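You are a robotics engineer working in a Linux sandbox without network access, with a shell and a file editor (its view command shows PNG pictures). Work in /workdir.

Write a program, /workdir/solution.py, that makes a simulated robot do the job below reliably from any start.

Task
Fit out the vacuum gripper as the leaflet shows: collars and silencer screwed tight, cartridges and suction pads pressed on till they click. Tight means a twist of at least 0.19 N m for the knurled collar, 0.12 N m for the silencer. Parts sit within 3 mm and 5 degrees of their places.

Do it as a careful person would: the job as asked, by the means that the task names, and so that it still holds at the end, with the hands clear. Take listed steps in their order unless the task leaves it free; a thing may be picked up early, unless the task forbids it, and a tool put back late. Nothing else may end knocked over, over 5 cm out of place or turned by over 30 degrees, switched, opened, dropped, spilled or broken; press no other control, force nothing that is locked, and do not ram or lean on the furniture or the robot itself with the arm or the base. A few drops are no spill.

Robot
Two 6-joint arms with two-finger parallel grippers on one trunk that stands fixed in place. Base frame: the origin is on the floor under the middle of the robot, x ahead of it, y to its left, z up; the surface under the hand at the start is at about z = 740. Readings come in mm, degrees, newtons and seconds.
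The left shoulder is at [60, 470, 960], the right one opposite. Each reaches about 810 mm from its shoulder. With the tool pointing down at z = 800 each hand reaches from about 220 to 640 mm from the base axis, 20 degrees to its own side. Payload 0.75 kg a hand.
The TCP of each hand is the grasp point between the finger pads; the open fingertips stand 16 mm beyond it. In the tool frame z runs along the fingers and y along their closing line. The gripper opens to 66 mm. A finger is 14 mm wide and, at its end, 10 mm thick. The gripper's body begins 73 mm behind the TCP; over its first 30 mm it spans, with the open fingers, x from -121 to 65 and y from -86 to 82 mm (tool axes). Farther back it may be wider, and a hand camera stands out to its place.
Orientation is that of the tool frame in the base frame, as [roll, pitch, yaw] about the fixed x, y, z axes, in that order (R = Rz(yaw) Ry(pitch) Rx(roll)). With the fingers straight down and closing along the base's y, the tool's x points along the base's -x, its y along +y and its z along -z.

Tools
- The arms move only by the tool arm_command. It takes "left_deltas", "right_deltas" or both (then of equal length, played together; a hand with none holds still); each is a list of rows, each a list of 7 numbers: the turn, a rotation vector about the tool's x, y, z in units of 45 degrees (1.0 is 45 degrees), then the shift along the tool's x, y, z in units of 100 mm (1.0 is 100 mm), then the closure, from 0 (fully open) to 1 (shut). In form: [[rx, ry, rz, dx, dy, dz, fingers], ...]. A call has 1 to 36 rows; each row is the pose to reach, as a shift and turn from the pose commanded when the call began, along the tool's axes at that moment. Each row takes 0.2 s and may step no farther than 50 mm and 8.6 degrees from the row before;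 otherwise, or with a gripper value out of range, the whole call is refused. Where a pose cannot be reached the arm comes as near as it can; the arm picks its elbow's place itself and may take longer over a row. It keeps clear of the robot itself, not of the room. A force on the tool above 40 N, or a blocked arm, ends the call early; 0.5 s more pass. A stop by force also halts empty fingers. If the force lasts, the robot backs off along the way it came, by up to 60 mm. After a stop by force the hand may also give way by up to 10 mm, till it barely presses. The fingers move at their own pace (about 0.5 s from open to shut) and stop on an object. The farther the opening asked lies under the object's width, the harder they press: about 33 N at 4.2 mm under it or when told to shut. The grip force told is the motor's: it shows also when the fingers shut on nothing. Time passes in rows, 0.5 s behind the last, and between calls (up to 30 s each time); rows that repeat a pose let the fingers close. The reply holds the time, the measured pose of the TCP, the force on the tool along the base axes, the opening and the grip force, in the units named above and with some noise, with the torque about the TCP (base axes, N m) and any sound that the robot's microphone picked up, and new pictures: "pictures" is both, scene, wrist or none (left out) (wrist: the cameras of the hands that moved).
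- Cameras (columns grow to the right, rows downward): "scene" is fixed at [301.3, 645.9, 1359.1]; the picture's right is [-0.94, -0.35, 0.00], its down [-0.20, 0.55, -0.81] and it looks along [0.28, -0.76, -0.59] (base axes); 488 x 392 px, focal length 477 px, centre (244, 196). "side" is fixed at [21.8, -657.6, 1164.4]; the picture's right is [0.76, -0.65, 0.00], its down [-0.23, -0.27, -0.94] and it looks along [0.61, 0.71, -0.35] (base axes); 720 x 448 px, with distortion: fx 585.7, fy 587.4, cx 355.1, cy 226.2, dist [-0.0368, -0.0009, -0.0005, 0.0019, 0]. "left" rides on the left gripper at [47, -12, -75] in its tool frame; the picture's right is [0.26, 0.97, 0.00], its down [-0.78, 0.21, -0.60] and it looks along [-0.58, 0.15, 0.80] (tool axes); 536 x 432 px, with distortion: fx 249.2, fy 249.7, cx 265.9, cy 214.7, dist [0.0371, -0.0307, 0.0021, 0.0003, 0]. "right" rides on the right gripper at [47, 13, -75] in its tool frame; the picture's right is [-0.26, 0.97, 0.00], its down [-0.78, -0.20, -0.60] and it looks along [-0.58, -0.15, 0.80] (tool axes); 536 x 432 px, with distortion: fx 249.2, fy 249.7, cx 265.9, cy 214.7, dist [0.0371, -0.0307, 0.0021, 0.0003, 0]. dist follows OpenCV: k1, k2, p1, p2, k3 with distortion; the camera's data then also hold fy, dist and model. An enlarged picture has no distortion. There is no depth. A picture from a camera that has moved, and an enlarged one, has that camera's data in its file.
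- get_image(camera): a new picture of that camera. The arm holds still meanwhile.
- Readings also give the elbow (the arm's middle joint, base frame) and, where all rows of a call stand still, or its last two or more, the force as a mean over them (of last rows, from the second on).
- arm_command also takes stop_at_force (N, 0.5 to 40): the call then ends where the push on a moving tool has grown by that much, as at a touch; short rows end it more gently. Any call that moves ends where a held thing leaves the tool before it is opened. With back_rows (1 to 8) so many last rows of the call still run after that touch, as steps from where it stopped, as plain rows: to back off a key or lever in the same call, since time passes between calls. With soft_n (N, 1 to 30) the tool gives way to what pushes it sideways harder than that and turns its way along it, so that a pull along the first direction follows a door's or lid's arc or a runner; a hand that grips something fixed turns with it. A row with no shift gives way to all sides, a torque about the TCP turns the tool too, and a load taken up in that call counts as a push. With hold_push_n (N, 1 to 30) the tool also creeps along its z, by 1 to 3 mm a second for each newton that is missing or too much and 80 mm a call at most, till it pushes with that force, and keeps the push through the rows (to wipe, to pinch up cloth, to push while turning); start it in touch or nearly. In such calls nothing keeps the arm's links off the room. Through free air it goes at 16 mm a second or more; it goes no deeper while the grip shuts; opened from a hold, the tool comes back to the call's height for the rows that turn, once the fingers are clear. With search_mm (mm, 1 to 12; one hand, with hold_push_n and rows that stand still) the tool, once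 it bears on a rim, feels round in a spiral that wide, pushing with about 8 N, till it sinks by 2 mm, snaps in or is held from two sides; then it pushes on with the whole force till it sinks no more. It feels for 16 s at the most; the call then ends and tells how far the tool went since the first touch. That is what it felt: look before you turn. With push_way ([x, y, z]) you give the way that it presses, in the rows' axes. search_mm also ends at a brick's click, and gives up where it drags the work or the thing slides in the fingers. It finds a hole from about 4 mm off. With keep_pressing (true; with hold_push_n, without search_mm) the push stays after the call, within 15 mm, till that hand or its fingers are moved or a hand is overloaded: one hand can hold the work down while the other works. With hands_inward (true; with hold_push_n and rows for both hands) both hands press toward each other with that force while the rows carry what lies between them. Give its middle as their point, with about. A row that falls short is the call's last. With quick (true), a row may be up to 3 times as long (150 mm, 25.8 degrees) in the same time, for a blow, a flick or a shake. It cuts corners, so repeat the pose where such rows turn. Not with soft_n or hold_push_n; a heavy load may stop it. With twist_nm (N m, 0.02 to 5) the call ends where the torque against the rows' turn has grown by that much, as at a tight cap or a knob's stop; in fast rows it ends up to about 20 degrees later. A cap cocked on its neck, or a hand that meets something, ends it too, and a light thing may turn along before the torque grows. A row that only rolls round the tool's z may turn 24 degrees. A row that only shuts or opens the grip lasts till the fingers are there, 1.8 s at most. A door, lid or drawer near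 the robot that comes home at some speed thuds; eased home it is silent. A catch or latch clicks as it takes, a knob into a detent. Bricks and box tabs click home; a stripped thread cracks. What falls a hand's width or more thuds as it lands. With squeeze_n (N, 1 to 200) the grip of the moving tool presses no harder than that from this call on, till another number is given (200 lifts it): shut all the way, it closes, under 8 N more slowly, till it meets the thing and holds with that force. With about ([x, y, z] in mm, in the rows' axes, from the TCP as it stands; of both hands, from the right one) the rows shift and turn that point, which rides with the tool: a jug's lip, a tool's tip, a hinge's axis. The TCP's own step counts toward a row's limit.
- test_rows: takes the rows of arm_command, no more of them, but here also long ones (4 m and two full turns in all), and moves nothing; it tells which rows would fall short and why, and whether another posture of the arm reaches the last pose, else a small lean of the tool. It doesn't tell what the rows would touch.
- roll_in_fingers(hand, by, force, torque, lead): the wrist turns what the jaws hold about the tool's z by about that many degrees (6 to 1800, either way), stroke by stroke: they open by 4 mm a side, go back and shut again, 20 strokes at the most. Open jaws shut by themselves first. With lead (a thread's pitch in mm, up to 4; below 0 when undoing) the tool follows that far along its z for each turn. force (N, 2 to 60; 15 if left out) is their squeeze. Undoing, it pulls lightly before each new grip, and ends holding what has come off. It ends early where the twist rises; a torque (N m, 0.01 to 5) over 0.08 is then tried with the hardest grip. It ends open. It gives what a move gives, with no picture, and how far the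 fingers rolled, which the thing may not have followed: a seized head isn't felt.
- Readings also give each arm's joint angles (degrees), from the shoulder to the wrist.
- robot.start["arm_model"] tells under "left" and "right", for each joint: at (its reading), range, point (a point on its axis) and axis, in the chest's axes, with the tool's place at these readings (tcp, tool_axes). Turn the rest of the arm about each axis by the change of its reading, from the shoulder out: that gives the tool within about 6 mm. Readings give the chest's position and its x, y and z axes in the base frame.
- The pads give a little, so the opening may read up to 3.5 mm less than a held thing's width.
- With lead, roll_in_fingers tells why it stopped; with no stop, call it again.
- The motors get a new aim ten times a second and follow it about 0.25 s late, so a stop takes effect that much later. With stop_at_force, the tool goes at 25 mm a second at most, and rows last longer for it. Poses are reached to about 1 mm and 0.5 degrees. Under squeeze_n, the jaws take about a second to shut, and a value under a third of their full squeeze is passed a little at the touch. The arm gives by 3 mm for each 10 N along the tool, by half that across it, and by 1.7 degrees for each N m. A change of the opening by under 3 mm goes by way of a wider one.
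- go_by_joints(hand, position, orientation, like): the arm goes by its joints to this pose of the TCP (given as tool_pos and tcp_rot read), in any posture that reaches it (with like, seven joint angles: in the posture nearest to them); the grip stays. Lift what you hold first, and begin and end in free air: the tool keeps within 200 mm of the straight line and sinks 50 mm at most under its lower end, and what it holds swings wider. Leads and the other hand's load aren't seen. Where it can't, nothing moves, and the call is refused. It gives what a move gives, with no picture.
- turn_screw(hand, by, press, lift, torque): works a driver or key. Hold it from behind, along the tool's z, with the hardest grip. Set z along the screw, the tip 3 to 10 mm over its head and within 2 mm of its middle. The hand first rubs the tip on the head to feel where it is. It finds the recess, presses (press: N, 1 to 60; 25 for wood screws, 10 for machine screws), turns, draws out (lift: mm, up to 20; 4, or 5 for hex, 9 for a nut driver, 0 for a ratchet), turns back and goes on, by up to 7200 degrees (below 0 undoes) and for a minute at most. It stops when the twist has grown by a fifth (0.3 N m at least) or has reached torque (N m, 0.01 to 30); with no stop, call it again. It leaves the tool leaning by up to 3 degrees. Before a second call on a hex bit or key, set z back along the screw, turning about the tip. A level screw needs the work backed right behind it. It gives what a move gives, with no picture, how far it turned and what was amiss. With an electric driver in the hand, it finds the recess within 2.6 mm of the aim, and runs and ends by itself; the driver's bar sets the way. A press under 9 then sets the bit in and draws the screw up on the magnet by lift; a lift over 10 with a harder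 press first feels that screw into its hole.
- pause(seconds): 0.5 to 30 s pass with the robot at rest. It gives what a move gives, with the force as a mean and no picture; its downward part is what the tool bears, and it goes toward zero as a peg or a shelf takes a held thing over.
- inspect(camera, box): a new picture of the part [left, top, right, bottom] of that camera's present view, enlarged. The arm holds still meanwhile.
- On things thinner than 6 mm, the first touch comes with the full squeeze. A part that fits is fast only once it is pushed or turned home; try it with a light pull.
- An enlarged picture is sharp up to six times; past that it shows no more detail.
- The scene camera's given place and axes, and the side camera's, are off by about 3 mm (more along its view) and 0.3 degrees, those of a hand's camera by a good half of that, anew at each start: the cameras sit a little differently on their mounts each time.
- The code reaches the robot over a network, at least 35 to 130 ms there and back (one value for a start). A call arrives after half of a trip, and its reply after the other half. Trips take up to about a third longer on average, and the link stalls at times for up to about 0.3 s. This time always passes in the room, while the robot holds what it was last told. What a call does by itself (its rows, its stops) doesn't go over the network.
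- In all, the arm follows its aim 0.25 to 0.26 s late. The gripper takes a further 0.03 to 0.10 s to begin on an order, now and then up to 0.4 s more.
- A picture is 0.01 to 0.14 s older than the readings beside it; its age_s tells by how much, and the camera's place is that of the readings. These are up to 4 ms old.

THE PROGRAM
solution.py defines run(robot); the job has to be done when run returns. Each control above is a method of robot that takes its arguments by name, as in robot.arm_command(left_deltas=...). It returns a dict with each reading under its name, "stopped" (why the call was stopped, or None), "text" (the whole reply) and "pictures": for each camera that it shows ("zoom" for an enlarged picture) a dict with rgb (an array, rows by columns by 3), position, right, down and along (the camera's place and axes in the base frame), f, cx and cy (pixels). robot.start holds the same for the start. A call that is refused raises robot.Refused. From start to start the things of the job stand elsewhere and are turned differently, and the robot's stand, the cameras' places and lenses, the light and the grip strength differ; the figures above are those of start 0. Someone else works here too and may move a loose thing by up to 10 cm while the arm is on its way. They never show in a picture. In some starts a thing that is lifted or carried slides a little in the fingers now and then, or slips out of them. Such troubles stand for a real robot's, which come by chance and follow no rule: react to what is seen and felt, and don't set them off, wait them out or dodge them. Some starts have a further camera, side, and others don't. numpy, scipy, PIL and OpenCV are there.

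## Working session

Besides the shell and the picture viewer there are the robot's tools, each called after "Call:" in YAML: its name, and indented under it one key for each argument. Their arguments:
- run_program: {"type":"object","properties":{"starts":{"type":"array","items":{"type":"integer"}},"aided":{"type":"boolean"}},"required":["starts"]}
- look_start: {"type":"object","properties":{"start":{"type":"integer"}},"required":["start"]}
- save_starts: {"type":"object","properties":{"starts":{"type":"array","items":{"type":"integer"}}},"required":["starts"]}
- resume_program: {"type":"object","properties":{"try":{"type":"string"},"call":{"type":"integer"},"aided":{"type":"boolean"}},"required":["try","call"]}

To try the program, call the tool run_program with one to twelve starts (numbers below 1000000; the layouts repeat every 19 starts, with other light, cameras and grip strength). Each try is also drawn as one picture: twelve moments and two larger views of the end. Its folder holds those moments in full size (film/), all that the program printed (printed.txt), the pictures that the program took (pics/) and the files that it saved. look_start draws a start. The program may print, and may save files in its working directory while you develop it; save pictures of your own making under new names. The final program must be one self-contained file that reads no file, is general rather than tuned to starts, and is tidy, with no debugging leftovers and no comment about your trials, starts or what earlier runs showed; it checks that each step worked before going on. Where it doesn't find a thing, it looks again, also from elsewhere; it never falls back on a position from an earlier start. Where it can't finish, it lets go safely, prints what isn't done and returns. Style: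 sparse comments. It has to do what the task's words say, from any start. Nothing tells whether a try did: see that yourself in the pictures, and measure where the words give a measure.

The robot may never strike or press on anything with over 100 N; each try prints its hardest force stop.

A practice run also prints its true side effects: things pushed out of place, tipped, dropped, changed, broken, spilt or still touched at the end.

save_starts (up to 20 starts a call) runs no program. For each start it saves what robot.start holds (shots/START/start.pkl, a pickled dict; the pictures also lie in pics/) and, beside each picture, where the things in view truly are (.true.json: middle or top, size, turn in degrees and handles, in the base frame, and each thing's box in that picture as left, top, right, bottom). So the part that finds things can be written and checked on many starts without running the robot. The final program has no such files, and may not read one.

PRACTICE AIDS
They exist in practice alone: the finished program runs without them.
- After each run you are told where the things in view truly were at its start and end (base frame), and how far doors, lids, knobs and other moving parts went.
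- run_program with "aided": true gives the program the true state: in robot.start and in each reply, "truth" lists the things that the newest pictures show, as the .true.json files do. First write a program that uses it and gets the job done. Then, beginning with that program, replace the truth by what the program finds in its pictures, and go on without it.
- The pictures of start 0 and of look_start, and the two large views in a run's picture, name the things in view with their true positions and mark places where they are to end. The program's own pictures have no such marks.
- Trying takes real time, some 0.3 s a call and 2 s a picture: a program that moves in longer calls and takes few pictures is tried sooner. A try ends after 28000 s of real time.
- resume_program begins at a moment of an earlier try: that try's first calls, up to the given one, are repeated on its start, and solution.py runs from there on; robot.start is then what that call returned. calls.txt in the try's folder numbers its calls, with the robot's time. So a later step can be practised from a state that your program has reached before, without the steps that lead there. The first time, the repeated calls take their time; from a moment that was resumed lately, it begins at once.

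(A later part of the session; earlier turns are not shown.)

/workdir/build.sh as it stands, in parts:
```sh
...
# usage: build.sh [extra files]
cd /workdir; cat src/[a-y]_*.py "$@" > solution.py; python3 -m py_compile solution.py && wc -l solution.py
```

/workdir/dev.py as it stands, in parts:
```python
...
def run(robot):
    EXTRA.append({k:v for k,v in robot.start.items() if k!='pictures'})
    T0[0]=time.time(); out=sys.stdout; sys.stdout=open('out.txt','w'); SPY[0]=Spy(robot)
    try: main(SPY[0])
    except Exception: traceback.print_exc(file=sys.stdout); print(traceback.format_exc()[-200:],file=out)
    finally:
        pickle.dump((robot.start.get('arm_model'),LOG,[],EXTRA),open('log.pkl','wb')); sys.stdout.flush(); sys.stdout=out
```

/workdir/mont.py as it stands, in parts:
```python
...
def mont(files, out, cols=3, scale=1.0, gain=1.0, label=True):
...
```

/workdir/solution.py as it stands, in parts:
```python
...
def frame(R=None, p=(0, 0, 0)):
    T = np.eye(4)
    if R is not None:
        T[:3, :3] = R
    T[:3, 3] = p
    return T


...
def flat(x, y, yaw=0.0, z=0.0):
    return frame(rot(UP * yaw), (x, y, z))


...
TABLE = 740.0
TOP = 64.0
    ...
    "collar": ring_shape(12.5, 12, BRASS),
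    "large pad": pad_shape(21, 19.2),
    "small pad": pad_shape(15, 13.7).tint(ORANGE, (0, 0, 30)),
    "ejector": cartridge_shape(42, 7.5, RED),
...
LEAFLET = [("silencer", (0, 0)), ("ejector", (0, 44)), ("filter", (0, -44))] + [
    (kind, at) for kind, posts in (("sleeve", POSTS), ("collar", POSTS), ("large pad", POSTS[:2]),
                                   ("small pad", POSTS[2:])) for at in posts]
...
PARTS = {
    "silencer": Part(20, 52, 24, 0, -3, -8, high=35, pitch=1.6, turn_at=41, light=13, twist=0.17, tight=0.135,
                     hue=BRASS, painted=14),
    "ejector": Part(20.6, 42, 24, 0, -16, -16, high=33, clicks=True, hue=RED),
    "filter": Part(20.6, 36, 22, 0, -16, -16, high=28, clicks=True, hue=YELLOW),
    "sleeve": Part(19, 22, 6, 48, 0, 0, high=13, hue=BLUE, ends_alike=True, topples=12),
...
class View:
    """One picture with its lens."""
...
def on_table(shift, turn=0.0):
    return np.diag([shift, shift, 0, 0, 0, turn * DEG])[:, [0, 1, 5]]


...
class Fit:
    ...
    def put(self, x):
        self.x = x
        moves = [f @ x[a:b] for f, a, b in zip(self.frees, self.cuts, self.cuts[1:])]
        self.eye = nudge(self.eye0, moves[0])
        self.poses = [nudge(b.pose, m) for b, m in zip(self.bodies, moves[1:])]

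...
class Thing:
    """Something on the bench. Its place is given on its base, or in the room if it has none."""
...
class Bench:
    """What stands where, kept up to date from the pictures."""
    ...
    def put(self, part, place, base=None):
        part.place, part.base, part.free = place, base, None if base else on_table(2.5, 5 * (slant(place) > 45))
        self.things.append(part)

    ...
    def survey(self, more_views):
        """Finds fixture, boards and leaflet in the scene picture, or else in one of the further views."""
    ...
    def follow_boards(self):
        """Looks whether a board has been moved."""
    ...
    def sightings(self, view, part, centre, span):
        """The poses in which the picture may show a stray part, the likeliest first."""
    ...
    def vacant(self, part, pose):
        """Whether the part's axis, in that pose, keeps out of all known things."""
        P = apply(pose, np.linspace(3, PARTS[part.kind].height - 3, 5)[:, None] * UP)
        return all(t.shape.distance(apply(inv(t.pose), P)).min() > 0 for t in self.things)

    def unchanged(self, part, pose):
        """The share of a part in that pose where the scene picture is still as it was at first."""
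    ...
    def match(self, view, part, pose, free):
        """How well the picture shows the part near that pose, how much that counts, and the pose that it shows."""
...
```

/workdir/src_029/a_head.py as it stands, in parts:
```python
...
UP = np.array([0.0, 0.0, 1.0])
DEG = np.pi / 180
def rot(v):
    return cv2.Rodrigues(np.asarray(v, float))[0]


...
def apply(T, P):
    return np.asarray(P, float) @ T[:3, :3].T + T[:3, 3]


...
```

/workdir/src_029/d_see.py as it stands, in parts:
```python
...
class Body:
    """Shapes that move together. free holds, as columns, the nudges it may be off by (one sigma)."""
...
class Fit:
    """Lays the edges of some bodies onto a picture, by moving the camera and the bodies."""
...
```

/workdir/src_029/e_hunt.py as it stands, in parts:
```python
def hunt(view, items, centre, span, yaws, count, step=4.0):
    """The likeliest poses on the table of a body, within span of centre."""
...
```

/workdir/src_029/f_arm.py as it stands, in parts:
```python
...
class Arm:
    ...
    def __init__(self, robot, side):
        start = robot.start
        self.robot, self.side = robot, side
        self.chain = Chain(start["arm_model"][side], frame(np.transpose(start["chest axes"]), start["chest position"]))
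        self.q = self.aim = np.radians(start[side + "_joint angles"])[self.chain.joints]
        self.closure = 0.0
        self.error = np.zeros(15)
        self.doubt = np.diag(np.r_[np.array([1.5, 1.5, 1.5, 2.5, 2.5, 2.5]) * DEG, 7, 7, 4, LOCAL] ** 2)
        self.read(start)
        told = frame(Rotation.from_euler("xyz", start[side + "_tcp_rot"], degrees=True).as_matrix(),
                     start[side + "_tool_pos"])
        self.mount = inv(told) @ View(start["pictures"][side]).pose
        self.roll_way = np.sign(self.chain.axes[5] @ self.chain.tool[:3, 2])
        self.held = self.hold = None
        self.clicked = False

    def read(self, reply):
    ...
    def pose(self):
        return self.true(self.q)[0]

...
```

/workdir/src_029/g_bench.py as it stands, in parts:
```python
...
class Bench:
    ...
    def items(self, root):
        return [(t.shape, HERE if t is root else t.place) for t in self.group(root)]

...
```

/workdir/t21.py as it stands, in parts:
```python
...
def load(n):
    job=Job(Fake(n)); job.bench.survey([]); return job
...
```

```bash
cd /workdir; cat lib.py | head -40; cat src/f_arm.py; cat > t61.py <<'EOF'
import json,cv2,numpy as np
exec(open('solution.py').read())
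def load_pic(f):
    d=json.load(open(f[:-4]+'.json')); d['rgb']=cv2.imread(f)[...,::-1].copy(); return d
P='runs/029_start55/pics/'
import glob
class R:
    def get_image(self,camera): return {'pictures':{camera:load_pic(self.f)}}
r=R(); r.f=sorted(glob.glob(P+'00[1-9]_scene.png'))[0]
b=Bench(r); b.survey([])
print(b.frame.pose[:3,3],[x.pose[:3,3] for x in b.boards])
part=[t for t in b.things if t.kind=='large pad'][0]
keep=[t for t in b.things if t.kind in('large pad','small pad') and t is not part]
b.things=b.things[:4]+keep
for kind,at in LEAFLET[:11]: b.put(Thing(kind,None),flat(*at,0,TOP+PARTS[kind].home),b.frame)
r.f=P+'919_scene.png'; b.follow_boards()
v=View(load_pic(P+'920_zoom.png'))
for c in [(400,-10),(390,0),(380,20)]:
  for T in b.sightings(v,part,np.r_[c,TABLE],160)[:5]:
    print(c,T[:3,3].round(),T[2,2].round(1),np.round(b.match(v,part,T,on_table(2))[:2],2),b.unchanged(part,T))
T=flat(377,63,0,TABLE)
s,w,T2=b.match(v,part,T,on_table(3)); print(s,w,T2[:3,3],b.unchanged(part,T2),b.vacant(part,T2))
EOF
python3 t61.py
```

```text
import glob,pickle,json,time,sys,os
from mont import mont
for f in sorted(glob.glob('/workdir/'+os.environ.get('SRC','src')+'/[a-x]_*.py')): exec(compile(open(f).read(),f,'exec'))
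np.set_printoptions(precision=2, suppress=True, linewidth=200)
def yaw_of(T): return np.arctan2(T[1,0],T[0,0])/DEG
def overlay(view,eye,solids,k=1,gamma=.7):
    f=Fit(view,eye,np.zeros((6,0)),[Body(T,[(s,np.eye(4))]) for s,T in solids]); f.sample()
    im=cv2.resize((255*(view.rgb/255.)**gamma).astype(np.uint8),None,fx=k,fy=k,interpolation=cv2.INTER_CUBIC)
    for u in f.flow()[0]: cv2.circle(im,tuple(np.round(((u+.5)*k-.5)*16).astype(int)),10,(255,0,255),-1,cv2.LINE_AA,4)
    return im
# ---------------------------------------------------------------- arms

# Friction lets each joint lag its command by PLAY; its weight adds SAG times as much.
PLAY = np.array([0.16, 0.98, 0.38, 0.1, 0.2, 0.17]) * DEG
SAG = np.array([0, 1.2, 1.0, 0, 0.2, 0])
LOCAL = np.array([1.2, 1.2, 1.2, 0.4 * DEG, 0.4 * DEG, 0.4 * DEG])
FINE = [0, 1, 4]
SPAN = 66.0
REACH, STEADY_REACH = 599.0, 583.0
WRIST = np.array([0.0, 0.0, -200.0])
TRUNK = 195.0
TWISTED, SLIPPED = "torque grew", "left the tool"


class Trouble(Exception):
    """A step that did not work."""


def cross_matrix(v):
    return np.array([[0, -v[2], v[1]], [v[2], 0, -v[0]], [-v[1], v[0], 0]])


def lean(heading, tilt):
    """Fingers down, their tips tilted away along heading, the camera on the near side."""
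    return rot(UP * heading) @ rot([0, np.pi - tilt, 0])


def moved(T, by):
    return frame(T[:3, :3], T[:3, 3] + by)


def raised(T, height):
    return moved(T, UP * height)


def between(A, B, mm, degrees):
    d = gap(B, A)
    n = int(max(np.linalg.norm(d[:3]) / mm, np.linalg.norm(d[3:]) / (degrees * DEG))) + 1
    return [nudge(A, d * (k + 1) / n) for k in range(n)]


class Chain:
    """The arm as its motors reckon it."""

    def __init__(self, model, chest):
        self.joints = [k for k, (lo, hi) in enumerate(model["range"]) if hi > lo]
        self.at, self.range = (np.radians(model[k])[self.joints] for k in ("at", "range"))
        self.points = apply(chest, model["point"])[self.joints]
        self.axes = unit(np.array(model["axis"])[self.joints] @ chest[:3, :3].T)
        self.tool = chest @ frame(Rotation.from_matrix(np.transpose(model["tool_axes"])).as_matrix(), model["tcp"])

    def forward(self, q):
        """The tool's pose and its Jacobian."""
        R, t, axes, points = np.eye(3), np.zeros(3), np.zeros((6, 3)), np.zeros((6, 3))
        for k in range(6):
            axes[k], points[k] = R @ self.axes[k], R @ self.points[k] + t
            R = R @ rot(self.axes[k] * (q[k] - self.at[k]))
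            t = points[k] - R @ self.points[k]
        T = frame(R, t) @ self.tool
        return T, np.vstack([np.cross(axes, T[:3, 3] - points).T, axes.T])


class Arm:
    """Moves one hand to true poses: takes up the play in its joints and learns how its readings err."""

    def __init__(self, robot, side):
        start = robot.start
        self.robot, self.side = robot, side
        self.chain = Chain(start["arm_model"][side], frame(np.transpose(start["chest axes"]), start["chest position"]))
        self.q = self.aim = np.radians(start[side + "_joint angles"])[self.chain.joints]
        self.closure = 0.0
        self.error = np.zeros(15)
        self.doubt = np.diag(np.r_[np.array([1.5, 1.5, 1.5, 2.5, 2.5, 2.5]) * DEG, 7, 7, 4, LOCAL] ** 2)
        self.read(start)
        told = frame(Rotation.from_euler("xyz", start[side + "_tcp_rot"], degrees=True).as_matrix(),
                     start[side + "_tool_pos"])
        self.mount = inv(told) @ View(start["pictures"][side]).pose
        self.roll_way = np.sign(self.chain.axes[5] @ self.chain.tool[:3, 2])
        self.held = self.hold = None
        self.clicked = False

    def read(self, reply):
        q = np.radians(reply[self.side + "_joint angles"])[self.chain.joints]
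        self.forget(abs(q - self.q))
        self.q, self.opening = q, reply[self.side + "_opening"]
        self.push = reply[self.side + "_wrist_force"][2]
        if self.push < 5:
            self.aim = np.clip(self.aim, q - self.slack(q), q + self.slack(q))
        self.twist = -self.chain.forward(q)[0][:3, 2] @ reply[self.side + "_ft_torque"]

    def forget(self, travel):
        kept = np.exp(-np.linalg.norm(travel * [3, 3, 3, 2, 2, 1]) - 0.02 * (travel.max() > 0.2 * DEG))
        fade = np.r_[np.ones(9), np.full(6, kept)]
        self.error *= fade
        self.doubt = self.doubt * np.outer(fade, fade) + np.diag(
            np.r_[travel * 0.01 * DEG * [1, 1, 1, 2, 2, 0.2], 0, 0, 0, (1 - kept ** 2) * LOCAL ** 2])

    def true(self, q):
        T, J = self.chain.forward(q + self.error[:6])
        return nudge(T, self.error[9:] + np.r_[self.error[6:9], 0, 0, 0]), J

    @property
    def pose(self):
        return self.true(self.q)[0]

    @property
    def shoulder(self):
        return self.chain.points[1] + self.error[6:9]

    @property
    def rolled(self):
        return self.roll_way * self.q[5] / DEG

    def eye_doubt(self):
        """The camera's pose, how it hangs on the errors, and its covariance."""
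        T, J = self.true(self.q)
        eye, shift = T @ self.mount, np.eye(6)
        shift[:3, 3:] = -cross_matrix(eye[:3, 3] - T[:3, 3])
        H = shift @ np.c_[J, np.eye(6)[:, :3], np.eye(6)]
        return eye, H, H @ self.doubt @ H.T

    def learn(self, seen, spread):
        """Takes in where a picture has put the camera."""
        for _ in range(3):
            eye, H, S = self.eye_doubt()
            K = self.doubt @ H.T @ np.linalg.inv(S)
            self.error += K @ gap(seen, eye)
        self.doubt -= K @ (S - np.linalg.inv(np.linalg.inv(spread) + np.linalg.inv(S))) @ K.T

    def distance(self, point):
        return np.linalg.norm(point - self.shoulder)

    def stretch(self, T):
        return self.distance(apply(T, WRIST))

    def drawn_in(self, T):
        """T, moved level towards the shoulder as far as the reach asks for."""
        d = apply(T, WRIST) - self.shoulder
        over = max(np.hypot(*d[:2]) - np.sqrt(REACH ** 2 - d[2] ** 2), 0)
        return moved(T, -over * unit(d * [1, 1, 0]))

    def solve(self, T, q=None):
        """Joint angles for T, near q or else in the arm's usual posture."""
        if q is None:
            out = apply(T, WRIST) - self.shoulder
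            turn = np.arctan2(out[1], out[0])
            q = np.array([turn * np.sign(self.chain.axes[0][2]), 0.4, 1.3, 0, 1.3, 0])
            q[5] = self.roll_way * rotvec(self.chain.forward(q)[0][:3, :3].T @ T[:3, :3])[2]
        for _ in range(25):
            at, J = self.true(q)
            miss = gap(T, at)
            if np.linalg.norm(miss * [1, 1, 1, 200, 200, 200]) < 0.02:
                return q
            step = np.linalg.lstsq(J, miss, rcond=None)[0]
            q = np.clip(q + step * min(1, 0.25 / abs(step).max()), *self.chain.range.T)
        raise Trouble("the %s hand cannot reach there" % self.side)

    def at_ease(self, T):
        """Whether T is reached with the wrist bent, clear of the trunk, and the joints clear of their ends."""
        try:
            q = self.solve(T)
        except Trouble:
            return False
        free = abs(q[:, None] - self.chain.range).min()
        return apply(T, WRIST)[0] > TRUNK and q[4] > 18 * DEG and abs(q[3]) < 95 * DEG and free > 2.5 * DEG

    def slack(self, q):
        out = np.hypot(*(apply(self.chain.forward(q)[0], WRIST) - self.chain.points[1])[:2])
        return PLAY * [1, out / 530, 1, 1, 1, 1]

    def play(self, aims, **options):
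        """Commands these joint angles, one after the other."""
        goals = [self.chain.forward(aim - SAG * self.slack(aim))[0] for aim in [self.aim, *aims]]
        poses = goals[:1]
        for goal in goals[1:]:
            poses += between(poses[-1], goal, 48, 23.5 if "twist_nm" in options else 8.4)
        for k in range(0, len(poses) - 1, 36):
            steps = [inv(poses[k]) @ T for T in poses[k + 1:k + 37]]
            rows = [[*map(float, np.r_[rotvec(T[:3, :3]) / (45 * DEG), T[:3, 3] / 100]), self.closure] for T in steps]
            reply = self.robot.arm_command(**{self.side + "_deltas": rows}, **options)
            self.aim = aims[-1]
            self.read(reply)
            self.clicked |= any(sound in str(reply.get("heard")) for sound in ("snap", "click"))
            if reply["stopped"] or "search_mm" in options:
                self.aim = self.q + SAG * self.slack(self.q)
                ends = (TWISTED, SLIPPED) if "twist_nm" in options else ()
                if "search_mm" in options or any(end in reply["stopped"] for end in ends):
                    break
                raise Trouble(reply["stopped"])
        return reply

    def drive(self, path):
        """Goes through joint angles, each joint led by its play."""
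        reached, aims = self.q, [self.aim]
        for q in path:
            moves = abs(q - reached) > 0.025 * DEG
            aims.append(np.where(moves, q + self.slack(q) * np.sign(q - reached), aims[-1]))
            reached = np.where(moves, q, reached)
        self.play(aims[1:])

    def joints_along(self, poses, q):
        path = [q]
        for T in poses:
            path.append(self.solve(T, path[-1]))
        return path

    def line(self, *goals, mm=10.0):
        poses = [self.pose]
        for T in goals:
            poses += between(poses[-1], self.drawn_in(T), mm, 5)
        self.drive(self.joints_along(poses[1:], self.q)[1:])

    def shift(self, point, step, lead=0.9):
        """Moves a point (tool axes) a little, by waist, shoulder and wrist alone."""
        T, J = self.true(self.q)
        J = J[:3] - cross_matrix(T[:3, :3] @ point) @ J[3:]
        by = np.zeros(6)
        by[FINE] = np.linalg.solve(J[:, FINE], step)
        slack = self.slack(self.q)
        way = np.sign(by) * (abs(by) > 0.2 * slack)
        start = self.aim + lead * way * np.clip(slack - way * (self.aim - self.q), 0, 2 * slack)
        self.play([start + by / 2, start + by])

    def roll(self, to, pace, twist=5.0):
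        """Rolls the wrist alone to that angle. Tells what ended it early, if anything did."""
        by = np.eye(6)[5] * self.roll_way * (to - self.rolled) * DEG
        n = int(min(abs(to - self.rolled) / pace + 1, 36))
        return self.play([self.aim + by * (k + 1) / n for k in range(n)], twist_nm=twist)["stopped"] or ""

    def fingers(self, opening, **options):
        self.closure = float(np.clip(1 - opening / SPAN, 0, 1))
        self.play([self.aim], **options)

    def picture(self):
        view = View(self.play([self.aim], pictures="wrist")["pictures"][self.side])
        view.fingers = [apply(inv(self.mount), V) for V in finger_pieces(self.opening)]
        return view


[508.54425297  13.83501431 740.        ] [array([479.86379829, 186.10480953, 740.        ]), array([ 603.91550263, -170.08603493,  740.        ])]
(400, -10) [496.  13. 804.] 1.0 [0.48 1.  ] 0.125
(400, -10) [378.  43. 740.] 1.0 [0.38 1.  ] 0.0
(400, -10) [382.  51. 776.] -1.0 [0.29 1.  ] 0.0
(400, -10) [514. -29. 825.] 0.0 [0.39 1.  ] 0.4375
(400, -10) [500. -49. 804.] 1.0 [0.43 1.  ] 0.6875
(390, 0) [483.  32. 825.] 0.0 [0.46 1.  ] 0.0
(390, 0) [496.  13. 804.] 1.0 [0.48 1.  ] 0.125
(390, 0) [378.  43. 740.] 1.0 [0.38 1.  ] 0.0
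(390, 0) [382.  51. 776.] -1.0 [0.29 1.  ] 0.0
(390, 0) [514. -29. 825.] 0.0 [0.39 1.  ] 0.4375
(380, 20) [496.  13. 804.] 1.0 [0.48 1.  ] 0.125
(380, 20) [378.  43. 740.] 1.0 [0.38 1.  ] 0.0
(380, 20) [382.  51. 776.] -1.0 [0.29 1.  ] 0.0
(380, 20) [514. -29. 825.] 0.0 [0.39 1.  ] 0.4375
(380, 20) [500. -49. 804.] 1.0 [0.43 1.  ] 0.6875
0.11428141602725862 1 [379.58436285  63.03478827 740.        ] 0.0 True
```

```bash
cd /workdir; cat > t62.py <<'EOF'
from lib import *
P='runs/029_start55/pics/'
ims=[]
for f,c in (('920_zoom',(188,124)),('931_left',(275,157)),('936_right',(458,67)),('942_left',(258,166)),('950_left',(162,25)),('947_right',(227,217)),('939_right',(373,229)),('945_right',(505,92))):
    im=cv2.imread(P+f+'.png')[...,::-1]; im=np.pad(im,((50,50),(50,50),(0,0)))
    x,y=c; im=im[y+10:y+90,x+10:x+90]
    ims.append(cv2.resize((255*(im/255.)**.6).astype(np.uint8),None,fx=4,fy=4,interpolation=cv2.INTER_CUBIC))
mont(ims,'v/s55c.png',4)
EOF
python3 t62.py; cat src/h_plan.py
```

```text
# ---------------------------------------------------------------- planning

TRAVEL = TABLE + 195
GAPE = 14.0
HEADINGS = (0, 8, -8, 16, -16, 25, -25, 40, -40, 60, -60, 85, -85)
BACKS = (0, 14, 28)
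NEAR_SPOTS, FAR_SPOTS = (-110, 160, 150, 15), (-210, 220, 270, 30)
ROLL_POINT = PINCH * [0, 0, 1]


def pinch_pose(point, R, pinch=PINCH):
    return frame(R, point - R @ pinch)


def tip_depth(R, opening):
    """How far the open fingertips' lowest corner lies under the point where they pinch."""
    corners = np.array([TIP_NEAR, TIP_FAR]) * (1, 0, 1) - PINCH
    return (corners @ -R[2]).max() + abs(R[2, 1]) * opening / 2


def extent(part, pose):
    """The heights of the lowest and the highest point of a part."""
    spec = PARTS[part.kind]
    ends = apply(pose, [(0, 0, 0), (0, 0, spec.height)])[:, 2]
    round_side = spec.width / 2 * np.sin(slant(pose) * DEG)
    return ends.min() - round_side, ends.max() + round_side


def bearing(arm, point):
    return np.arctan2(*(point - arm.shoulder)[1::-1])


def shaft(arm, T):
    """The way from T up to the height of travel."""
    rise = max(TRAVEL - apply(T, PINCH)[2], 0.0)
    return [arm.drawn_in(raised(T, h)) for h in np.linspace(0, rise, int(np.ceil(rise / 24)) + 1)]


def room(bench, arm, poses, opening, without=(), rise=0.0):
    """The least room that the hand has to spare in these poses, and as it rises from them."""
    P, keep = hand_points(arm.side, opening)
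    least = 30.0
    for T in poses:
        W = apply(T, P)
        least = min(least, (W[:, 2] - TABLE - keep).min())
        for thing in bench.things:
            if least < 0:
                break
            if thing not in without:
                Q, (low, high) = apply(inv(thing.pose), W), thing.shape.bounds
                near = ((Q > low - (15, 15, 15 + rise)) & (Q < high + 15)).all(1)
                if near.any():
                    least = min(least, (thing.shape.distance(Q[near], rise) - keep[near]).min())
    return least


def covered(bench, part, pose):
    """Whether a part in that pose would meet the fixture on its way up."""
    spec, (low, high) = PARTS[part.kind], extent(part, pose)
    ends = apply(inv(bench.frame.pose), apply(pose, [(0, 0, 0), (0, 0, spec.height)]) * [1, 1, 0] + UP * high)
    return low < TABLE + 30 and bench.frame.shape.distance(ends, TOP).min() < spec.width / 2 + 2


@dataclass
class Grip:
    """How the fingers meet a part: their angle to its axis, the height on it, and how far their tips pass the axis."""
    angle: float
    height: float
    depth: float = 0.0

    def leans(self, arm, pose):
        """The ways in which the hand can be turned for it, each with its cost."""
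        if not self.depth:
            ahead = bearing(arm, apply(pose, UP * self.height))
            return [(0.05 * abs(turn), lean(ahead + turn * DEG, self.angle * DEG)) for turn in HEADINGS]
        ways = [pose[:3, :3] @ lean(spin * DEG, self.angle * DEG) for spin in range(0, 360, 12)]
        return [(40 * (1 + R[2, 2]) + 40 * abs(R[2, 1]), R) for R in ways if R[2, 2] < -0.33 and abs(R[2, 1]) < 0.6]


@dataclass
class Stance:
    """A pose of the hand, its pinching point in the part's axes, and the step aside to where the way up is free."""
    cost: float = np.inf
    pose: np.ndarray = None
    point: np.ndarray = None
    aside: np.ndarray = None


def stance(bench, arm, part, pose, grip, rise, bound=np.inf, backs=(0,)):
    """The best way to hold the part in that pose with that grip, and to lift it by rise."""
    opening, floor, best = PARTS[part.kind].width + GAPE, extent(part, pose)[0], Stance(bound)
    leans = sorted(grip.leans(arm, pose), key=first)
    for back in backs if floor < TABLE + 30 else (0,):
        for effort, R in leans:
            if effort + 0.5 * back >= best.cost:
                break
            point = apply(pose, UP * grip.height) + R[:, 2] * grip.depth
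            point[2] = max(point[2], floor + tip_depth(R, opening) + 1.0)
            T = pinch_pose(point, R)
            aside = back * unit((0.05 * R[:, 0] - R[:, 2]) * [1, 1, 0]) + UP * min(back, 9)
            stretch = max(arm.stretch(T), arm.stretch(raised(T, rise)))
            cost = effort + 0.4 * max(stretch - 572, 0) + 0.5 * back
            if stretch < REACH - 8 and cost < best.cost and not covered(bench, part, moved(pose, aside)):
                way_up = [moved(T, aside), arm.drawn_in(moved(T, aside + UP * 48))]
                spare = room(bench, arm, way_up, opening, [part], 48)
                if spare > 0 and back:
                    spare = min(spare, room(bench, arm, [T, moved(T, aside / 2)], opening, [part]))
                cost += 2 * max(3 - spare, 0) + 4 * part.fumbles * max(8 - spare, 0)
                if spare > 0 and cost < best.cost and arm.at_ease(T) and arm.at_ease(shaft(arm, T)[-1]):
                    best = Stance(cost, T, apply(inv(pose), point), aside)
    return best


def grips(part, start, end):
    """The grips, each with its cost, with which a part may be taken from one pose to the other."""
    spec = PARTS[part.kind]
    if standing(start) and standing(end):
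        return [(extra + tilt + 2 * max(tilt - 39, 0), Grip(tilt, height))
                for extra, height in ((0, spec.pinch), (20, spec.high)) if height for tilt in range(0, 52, 3)]
    height = spec.height - 6 if standing(end) else spec.height / 2
    return [(0, Grip(angle, height, 5)) for angle in range(-174, 180, 6)]


def carry_plan(bench, arm, part, start, end, rise, bound=np.inf):
    """The cheapest way for one hand to take the part from one pose to another: its cost, and the two stances."""
    best = (bound, None, None)
    for base, grip in grips(part, start, end):
        if base < best[0] and grip.leans(arm, end):
            A = stance(bench, arm, part, start, grip, 25, best[0] - base, BACKS)
            if A.pose is not None:
                B = stance(bench, arm, part, end, grip, rise, best[0] - base - A.cost)
                if B.pose is not None:
                    best = (base + A.cost + B.cost, A, B)
    return best


def screw_plan(bench, arm, part, point):
    """The pose in which the hand is to turn the part, its cost, how far it may roll each way, and how wide it opens."""
    for tilt in range(0, 33):
        T = pinch_pose(point, lean(bearing(arm, point), tilt * DEG), ROLL_POINT)
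        if arm.stretch(T) < STEADY_REACH:
            for half, gape in ((140, GAPE + 8), (140, GAPE), (90, GAPE), (50, GAPE)):
                poses = [T @ flat(0, 0, a * DEG) for a in np.linspace(-half, half, 11)]
                opening = PARTS[part.kind].width + gape
                if room(bench, arm, poses, opening, [part]) > -1:
                    return tilt + 500 / half, T, half, opening - 2
    return np.inf, None, 0, 0


def clear_spots(bench, part, grid=NEAR_SPOTS, margin=16):
    """Places on the bare table, round the fixture, with room for the part."""
    near, far, wide, step = grid
    margin += PARTS[part.kind].width / 2
    P = apply(bench.frame.pose, [(x, y, 0) for x in range(near, far, step) for y in range(-wide, wide + 1, step)])
    clear = bench.bare_table(P, margin) > 0.9
    for thing in bench.things:
        if thing is not part:
            for h in (5, 45):
                clear &= thing.shape.distance(apply(inv(thing.pose), P + UP * h)) > margin
    return P[clear]


def righting(bench, arms, part):
    """The next carry towards standing a fallen part up, if there is one: hand, part and end pose.

    A part goes from upside down to lying to upright. Where there is no way to the next of these, it is first
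    moved, as it lies, to where there is one.
    """
    spec, pose = PARTS[part.kind], part.pose
    leaning = frame(rot((0, spec.topples * DEG, 0)), UP * spec.width / 2 * np.sin(spec.topples * DEG))
    if slant(pose) > 45:
        plans = [[leaning], [spec.lying, leaning]]
    else:
        plans = [[spec.lying, leaning], [spec.lying], [spec.upside_down, spec.lying]]
    spots = [p for p in clear_spots(bench, part, FAR_SPOTS, 30) if p[0] > TRUNK + 140]

    def ends(arm, start, rest, places):
        usable = [grip for _, grip in grips(part, start, rest)
                  if stance(bench, arm, part, start, grip, 25, backs=BACKS).pose is not None]
        for place, turn in product(places, (90, -90, 150, -150, 45, -45, 0) if slant(rest) > 1 else (0,)):
            end = flat(*place[:2], bearing(arm, place) + turn * DEG, TABLE) @ rest
            if any(stance(bench, arm, part, end, grip, 14).pose is not None for grip in usable):
                yield place, end

    arms = sorted(arms, key=lambda arm: arm.distance(pose[:3, 3]))
    for (rest, *later), arm, start in product(plans, arms, [pose] + [pose @ spec.upside_down] * part.either_end):
        for place, end in ends(arm, start, rest, sorted(spots, key=lambda p: abs(arm.distance(p) - 520))[:12:2]):
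            if all(next(ends(arm, end, then, [place]), None) for then in later):
                part.place = start
                return arm, part, end
    return None
```

View /workdir/v/s55c.png

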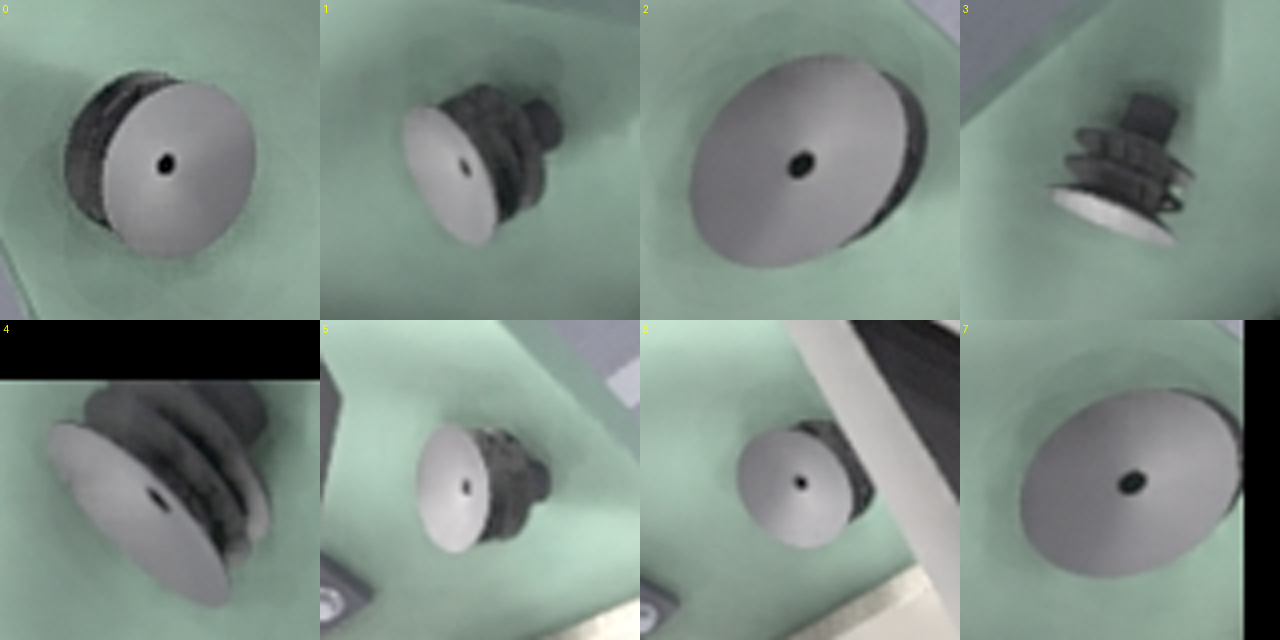

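```bash
cd /workdir; cat >> t61.py <<'EOF'
print('---')
for f in ('920_zoom','931_left','936_right','942_left','947_right','939_right'):
    v=View(load_pic(P+f+'.png'))
    if 'zoom' not in f:
        side=f.split('_')[1]
        fit=Fit(v,v.pose,np.diag([9,9,9,3*DEG,3*DEG,3*DEG]),[Body(t.place,b.items(t)) for t in (b.frame,*b.boards)]).run(8)
        v.pose=fit.eye; print(f,'cam',round(fit.score,2))
    res=[]
    for a in (20,27,34,41,48):
        rest=frame(rot((0,(90-a)*DEG,0)),(0,0,8*np.cos(a*DEG)))
        best=(0,)
        for T in hunt(v,[(part.shape,rest)],(377,63),(50,50),np.arange(0,360,15)*DEG,4,2.5):
            s,w,T2=b.match(v,part,T@rest,on_table(3,8))
            best=max(best,(round(s,2),a,apply(T2,UP*18).round().tolist(),round(np.arctan2(T2[1,2],T2[0,2])/DEG)))
        res.append(best)
    print(f,res)
EOF
python3 t61.py | sed -n '/---/,$p'; cat runs/029_start57/printed.txt; cat dev.py e12.py
```

```text
---
920_zoom [(0.41, 20, [376.0, 58.0, 754.0], -62), (0.43, 27, [375.0, 58.0, 755.0], -66), (0.64, 34, [375.0, 56.0, 757.0], -65), (0.61, 41, [375.0, 54.0, 758.0], -62), (0.55, 48, [376.0, 54.0, 759.0], -72)]
931_left cam 0.46
931_left [(0.44, 20, [378.0, 53.0, 754.0], -62), (0.47, 27, [376.0, 56.0, 755.0], -62), (0.7, 34, [376.0, 56.0, 757.0], -65), (0.56, 41, [375.0, 55.0, 758.0], -64), (0.49, 48, [374.0, 57.0, 759.0], -76)]
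936_right cam 0.54
936_right [(0.48, 20, [375.0, 62.0, 754.0], -74), (0.58, 27, [375.0, 60.0, 755.0], -72), (0.69, 34, [376.0, 58.0, 757.0], -69), (0.62, 41, [376.0, 55.0, 758.0], -66), (0.7, 48, [379.0, 55.0, 759.0], -85)]
942_left cam 0.57
942_left [(0.45, 20, [375.0, 57.0, 754.0], -64), (0.56, 27, [375.0, 58.0, 755.0], -64), (0.66, 34, [375.0, 56.0, 757.0], -65), (0.56, 41, [375.0, 56.0, 758.0], -66), (0.41, 48, [375.0, 52.0, 759.0], 141)]
947_right cam 0.37
947_right [(0.5, 20, [378.0, 57.0, 754.0], -59), (0.51, 27, [377.0, 59.0, 755.0], -62), (0.71, 34, [376.0, 57.0, 757.0], -65), (0.55, 41, [375.0, 57.0, 758.0], -66), (0.53, 48, [376.0, 56.0, 759.0], -108)]
939_right cam 0.59
939_right [(0.53, 20, [384.0, 65.0, 754.0], -106), (0.57, 27, [383.0, 63.0, 755.0], -106), (0.66, 34, [381.0, 59.0, 757.0], -105), (0.68, 41, [380.0, 55.0, 758.0], -105), (0.69, 48, [383.0, 50.0, 759.0], -129)]
hitch: stopped in row 1 (left hand): the force on the tool passed its limit at 40 N (the readings are from after the stop); the commanded pose is now the measured one
all parts are fitted
import pickle, time, sys, traceback, os
np.set_printoptions(precision=1, suppress=True, linewidth=220)
LOG, EXTRA, LIMIT, T0 = [], [], [2400, 780], [time.time()]
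class Spy:
    def __init__(self, robot, n=0):
        self.r, self.n, self.start, self.Refused, self.truth, self.t = robot, n, robot.start, robot.Refused, None, 0
    def __getattr__(self, name):
        if name.startswith('__'): raise AttributeError(name)
        f = getattr(self.r, name)
        def call(**k):
            if self.n > LIMIT[0] or time.time() - T0[0] > LIMIT[1]: raise RuntimeError('too long')
            r = f(**k); self.n += 1; self.t = r.get('t', self.t)
            if r.get("truth"): self.truth = r["truth"]
            LOG.append((self.n, name, k, {a: b for a, b in r.items() if a not in ("pictures", "text")}))
            if 'search_mm' in k: P('SEEK',r['text'][-200:].replace('\n',' | '))
            if r.get('heard') or (r.get('stopped') and 'torque grew' not in r['stopped']): P('!!', r.get('heard'), r.get('stopped'))
            return r
        return call
SPY=[None]
def P(*a): print('#%d t%.0f'%(SPY[0].n,SPY[0].t),*a,flush=True)
def draw(fit, name):
    im = cv2.resize((255 * (fit.view.rgb / 255.) ** .75).astype(np.uint8), None, fx=1.5, fy=1.5, interpolation=cv2.INTER_CUBIC)
    for f in (fit, getattr(fit, "also", None)):
        if f is not None and len(f.hits):
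            for u, h in zip(f.flow()[0], f.hits):
                cv2.circle(im, tuple(np.round(((u + .5) * 1.5 - .5) * 16).astype(int)), 12, (0, 255, 0) if h > .4 else (255, 0, 255), -1, cv2.LINE_AA, 4)
    cv2.imwrite(name + ".jpg", im[..., ::-1], [cv2.IMWRITE_JPEG_QUALITY, 80])
def truths():
    t=SPY[0].truth or []; return [x for x in (t['things'] if isinstance(t,dict) else t) if 'centre' in x and 'tilt' in x]
def nearest_truth(p):
    th=[t for t in truths() if 'board' not in t['name']]
    if not th: return ''
    t=min(th,key=lambda t:np.linalg.norm(t['centre']-p)); return 'true %s %s d%s yaw %s tilt %s'%(t['name'][:8],t['centre'],t['centre']-p,t['yaw'],t['tilt'])
def wrap(cls,name,before=None,after=None):
    f=getattr(cls,name)
    def g(self,*a,**k):
        b=before(self,*a,**k) if before else None
        r=f(self,*a,**k)
        if after: after(self,r,b,*a,**k)
        return r
    setattr(cls,name,g)
FITS=[]; DEPTH=[0]
def _in(s,*a): DEPTH[0]+=1
def _out(s,r,b,*a):
    DEPTH[0]-=1
    if not DEPTH[0]: FITS.append(s); del FITS[:-6]
wrap(Fit,'run',_in,_out)
def since(fit): return FITS[[f is fit for f in FITS].index(True)+1:]
def tilt_of(T): return np.arccos(-T[2,2])/DEG
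def _look(s,r,b,arm,*a,**k):
    s.fit=FITS[-1]
    d=gap(arm.true(b[1])[0],b[0]); tip=arm.at(PINCH); near=sorted(r,key=lambda t:np.linalg.norm(t.pose[:3,3]-tip))[:1]
    P(' look %.2f n%d'%(s.fit.score,len(s.fit.hits)),d[:3],d[3:]/DEG,' '.join('%s %.2f'%(t.kind,r[t]) for t in near+[t for t in r if t.base is None and t not in near]))
    if not arm.held: draw(s.fit,'f%04d'%SPY[0].n)
wrap(Bench,'look',lambda s,arm,*a,**k:(arm.pose,arm.q.copy()),_look)
def _grip(s,r,b,arm,*a):
    s.fit.also=FITS[-1] if FITS[-1].score>FITS[-2].score+.1 else FITS[-2]
    e=gap(arm.hold@frame(None,UP*PARTS[arm.held.kind].pinch),b@frame(None,UP*PARTS[arm.held.kind].pinch))
    P('  grip %.2f n%d'%(s.fit.also.score,len(s.fit.also.hits)),e[:3],e[3:5]/DEG,'o',arm.opening,nearest_truth(arm.at(apply(arm.hold,UP*PARTS[arm.held.kind].height/2)))); draw(s.fit,'f%04d'%SPY[0].n)
wrap(Bench,'look_at_grip',lambda s,arm,*a:arm.hold.copy(),_grip)
wrap(Bench,'calibrate',None,lambda s,r,b,arm:P('mount %.2f'%FITS[-1].score,arm.mount[:3,3]))
wrap(Hand,'pinch',lambda s,part,T:P('PICK',s.side,part.kind,part.pose[:3,3],'tilt %.0f'%tilt_of(T.pose),T.aside if T.aside.any() else '','' if standing(part.pose) else ('axis',part.pose[:3,2],'q',s.q/DEG)),lambda s,r,b,part,T:P('  held o',s.opening,apply(s.hold,T.point)-PINCH))
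wrap(Hand,'lower',lambda s,*a,**k:SPY[0].n,lambda s,r,b,p,g,*a,**k:SPY[0].n>b and P('  lower %d calls'%(SPY[0].n-b),g-s.at(p),'F',s.push))
wrap(Hand,'sink',lambda s,*a,**k:SPY[0].n,lambda s,r,b,g,*a,**k:P('  sink %d calls'%(SPY[0].n-b),s.at(s.foot)-g,'F',s.push))
wrap(Hand,'insert',lambda s,seat,T:P('INSERT',seat.kind,seat.at,'tilt %.0f'%tilt_of(T)))
wrap(Hand,'set_down',lambda s,end,T:P('SET',end[:3,3],'slant %.0f'%slant(end),'tilt %.0f'%tilt_of(T)))
wrap(Hand,'screw',lambda s,*a:P('SCREW',s.side),lambda s,r,b,*a:P('screwed',r,'tilt %.0f'%tilt_of(s.pose)))
wrap(Arm,'roll',lambda s,*a,**k:(s.rolled,s.opening),lambda s,r,b,to,pace,*k:k and P('  roll %.0f..%.0f'%(b[0],s.rolled),k,r[r.find(':')+2:][:14] and 'STOP '+r[r.find(':')+2:][:14],'tw %.2f'%s.twist,'o',b[1],s.opening,'F',s.push))
wrap(Job,'route',lambda s,*a:time.process_time(),lambda s,r,b,*a:P('route %.1fs'%(time.process_time()-b),r[0].side,r[2] is not None and r[2][:3,3]))
wrap(Bench,'gauge',None,lambda s,r,b,arm,part:(setattr(s.fit,'also',max(since(s.fit),key=lambda f:f.score)),P('  gauge %.2f n%d'%(s.fit.also.score,len(s.fit.also.hits)),'z%.1f'%(part.place[2,3]-TOP),'lean',part.pose[:2,2]/DEG,'home',PARTS[part.kind].home,nearest_truth(apply(part.pose,UP*PARTS[part.kind].height/2))),draw(s.fit,'f%04d'%SPY[0].n)))
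wrap(Hand,'entered',None,lambda s,r,b,seat:P('  entered',r,s.at(s.foot)-seat.point(PARTS[seat.kind].mouth)))
wrap(Hand,'lift',lambda s,h:(SPY[0].n,s.at(PINCH)),lambda s,r,b,h:P('  lift %d calls'%(SPY[0].n-b[0]),s.at(PINCH)-b[1],'o',s.opening))
def _rep(s,why):
    P('TROUBLE',why,[f.name for f in traceback.extract_tb(sys.exc_info()[2]) if f.name!='g'][2:])
Job.report=_rep
wrap(Job,'search',lambda s,part,seat:P('SEARCH',part.kind,part.pose[:3,3]),lambda s,r,b,part,seat:P('  found' if part in s.bench.things else '  NOT found',part.pose[:3,3],part.pose[:3,2],part.base and part.base.kind,[(t['centre'],t['tilt']) for t in truths() if part.kind.split()[0] in t['name']]))
wrap(Stray,'weigh',lambda s,*a,**k:time.process_time(),lambda s,r,b,v,*a,**k:P('  weigh %.0fs'%(time.process_time()-b),'wrist' if v.fingers else 'zoom',[('%.2f'%g.worth,int(g.peers),g.middle.round().astype(int).tolist(),round(g.pose[2,2]),'B'*bool(g.base)) for g in sorted(s.guesses,key=lambda g:-g.worth)[:3]]))
wrap(Bench,'follow_boards',lambda s:[b.pose for b in s.boards],lambda s,r,old:P('boards moved',[gap(b.pose,o)[[0,1,5]]*[1,1,57] for b,o in zip(s.boards,old)]))
wrap(Job,'fill',lambda s,seat:P('=====',seat.kind,seat.at),lambda s,r,b,seat:P('done',seat.done))
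real_run=run
def main(robot):
    real_run(robot); robot.get_image(camera='scene')
    P('END',[(t['name'][:5],t['tilt']) for t in truths() if t['tilt']>2])
def run(robot):
    EXTRA.append({k:v for k,v in robot.start.items() if k!='pictures'})
    T0[0]=time.time(); out=sys.stdout; sys.stdout=open('out.txt','w'); SPY[0]=Spy(robot)
    try: main(SPY[0])
    except Exception: traceback.print_exc(file=sys.stdout); print(traceback.format_exc()[-200:],file=out)
    finally:
        pickle.dump((robot.start.get('arm_model'),LOG,[],EXTRA),open('log.pkl','wb')); sys.stdout.flush(); sys.stdout=out

def main(robot):
    rng=np.random.default_rng(int(abs(robot.start['left_tool_pos'][0]*1000+robot.start['right_tool_pos'][1]*10)))
    job=Job(robot); job.prepare(); b=job.bench
    for kind in rng.permutation(list(PARTS)):
        kind=str(kind); seats=[s for s in job.seats if s.kind==kind]; seat=seats[rng.integers(len(seats))]; P('=====',kind)
        try:
            parts=[t for t in b.things if t.kind==kind]; part=parts[rng.integers(len(parts))]
            hand=job.nearest(part.pose[:3,3]); A,B=job.grasp(hand,part,part.pose,14); hand.take_out(A.aside); hand.lift(15)
            R=hand.pose[:3,:3]@rot([0,-(rng.choice([25,40]) if kind in('collar','sleeve') else 20)*DEG*(1 if slant(hand.pose)<20 else -0.6),0]); a=rng.uniform(0,6.3)
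            hand.line(pinch_pose(hand.at(PINCH)+np.r_[np.cos(a),np.sin(a),0]*rng.uniform(8,20),R))
            hand.fingers(PARTS[kind].width+10); robot.pause(seconds=2); hand.fingers(0)
        except job.faults as why:
            job.report(why); job.clear_hands(); continue
        upset=True
        for k in range(9):
            try:
                if upset: job.recover(seat); upset=False
                if part not in b.things and not any(h.held for h in job.hands): break
                if part in b.things and standing(part.pose): break
                job.step(seat)
            except job.faults as why:
                job.report(why); upset=True
        try:
            for h in job.hands: h.withdraw()
            job.peer(part.pose[:3,3])
        except job.faults as why: job.report(why)
        P('RESULT',kind,'steps',k,part in b.things,nearest_truth(apply(part.pose,UP*PARTS[kind].height/2)))
        job.clear_hands()
```

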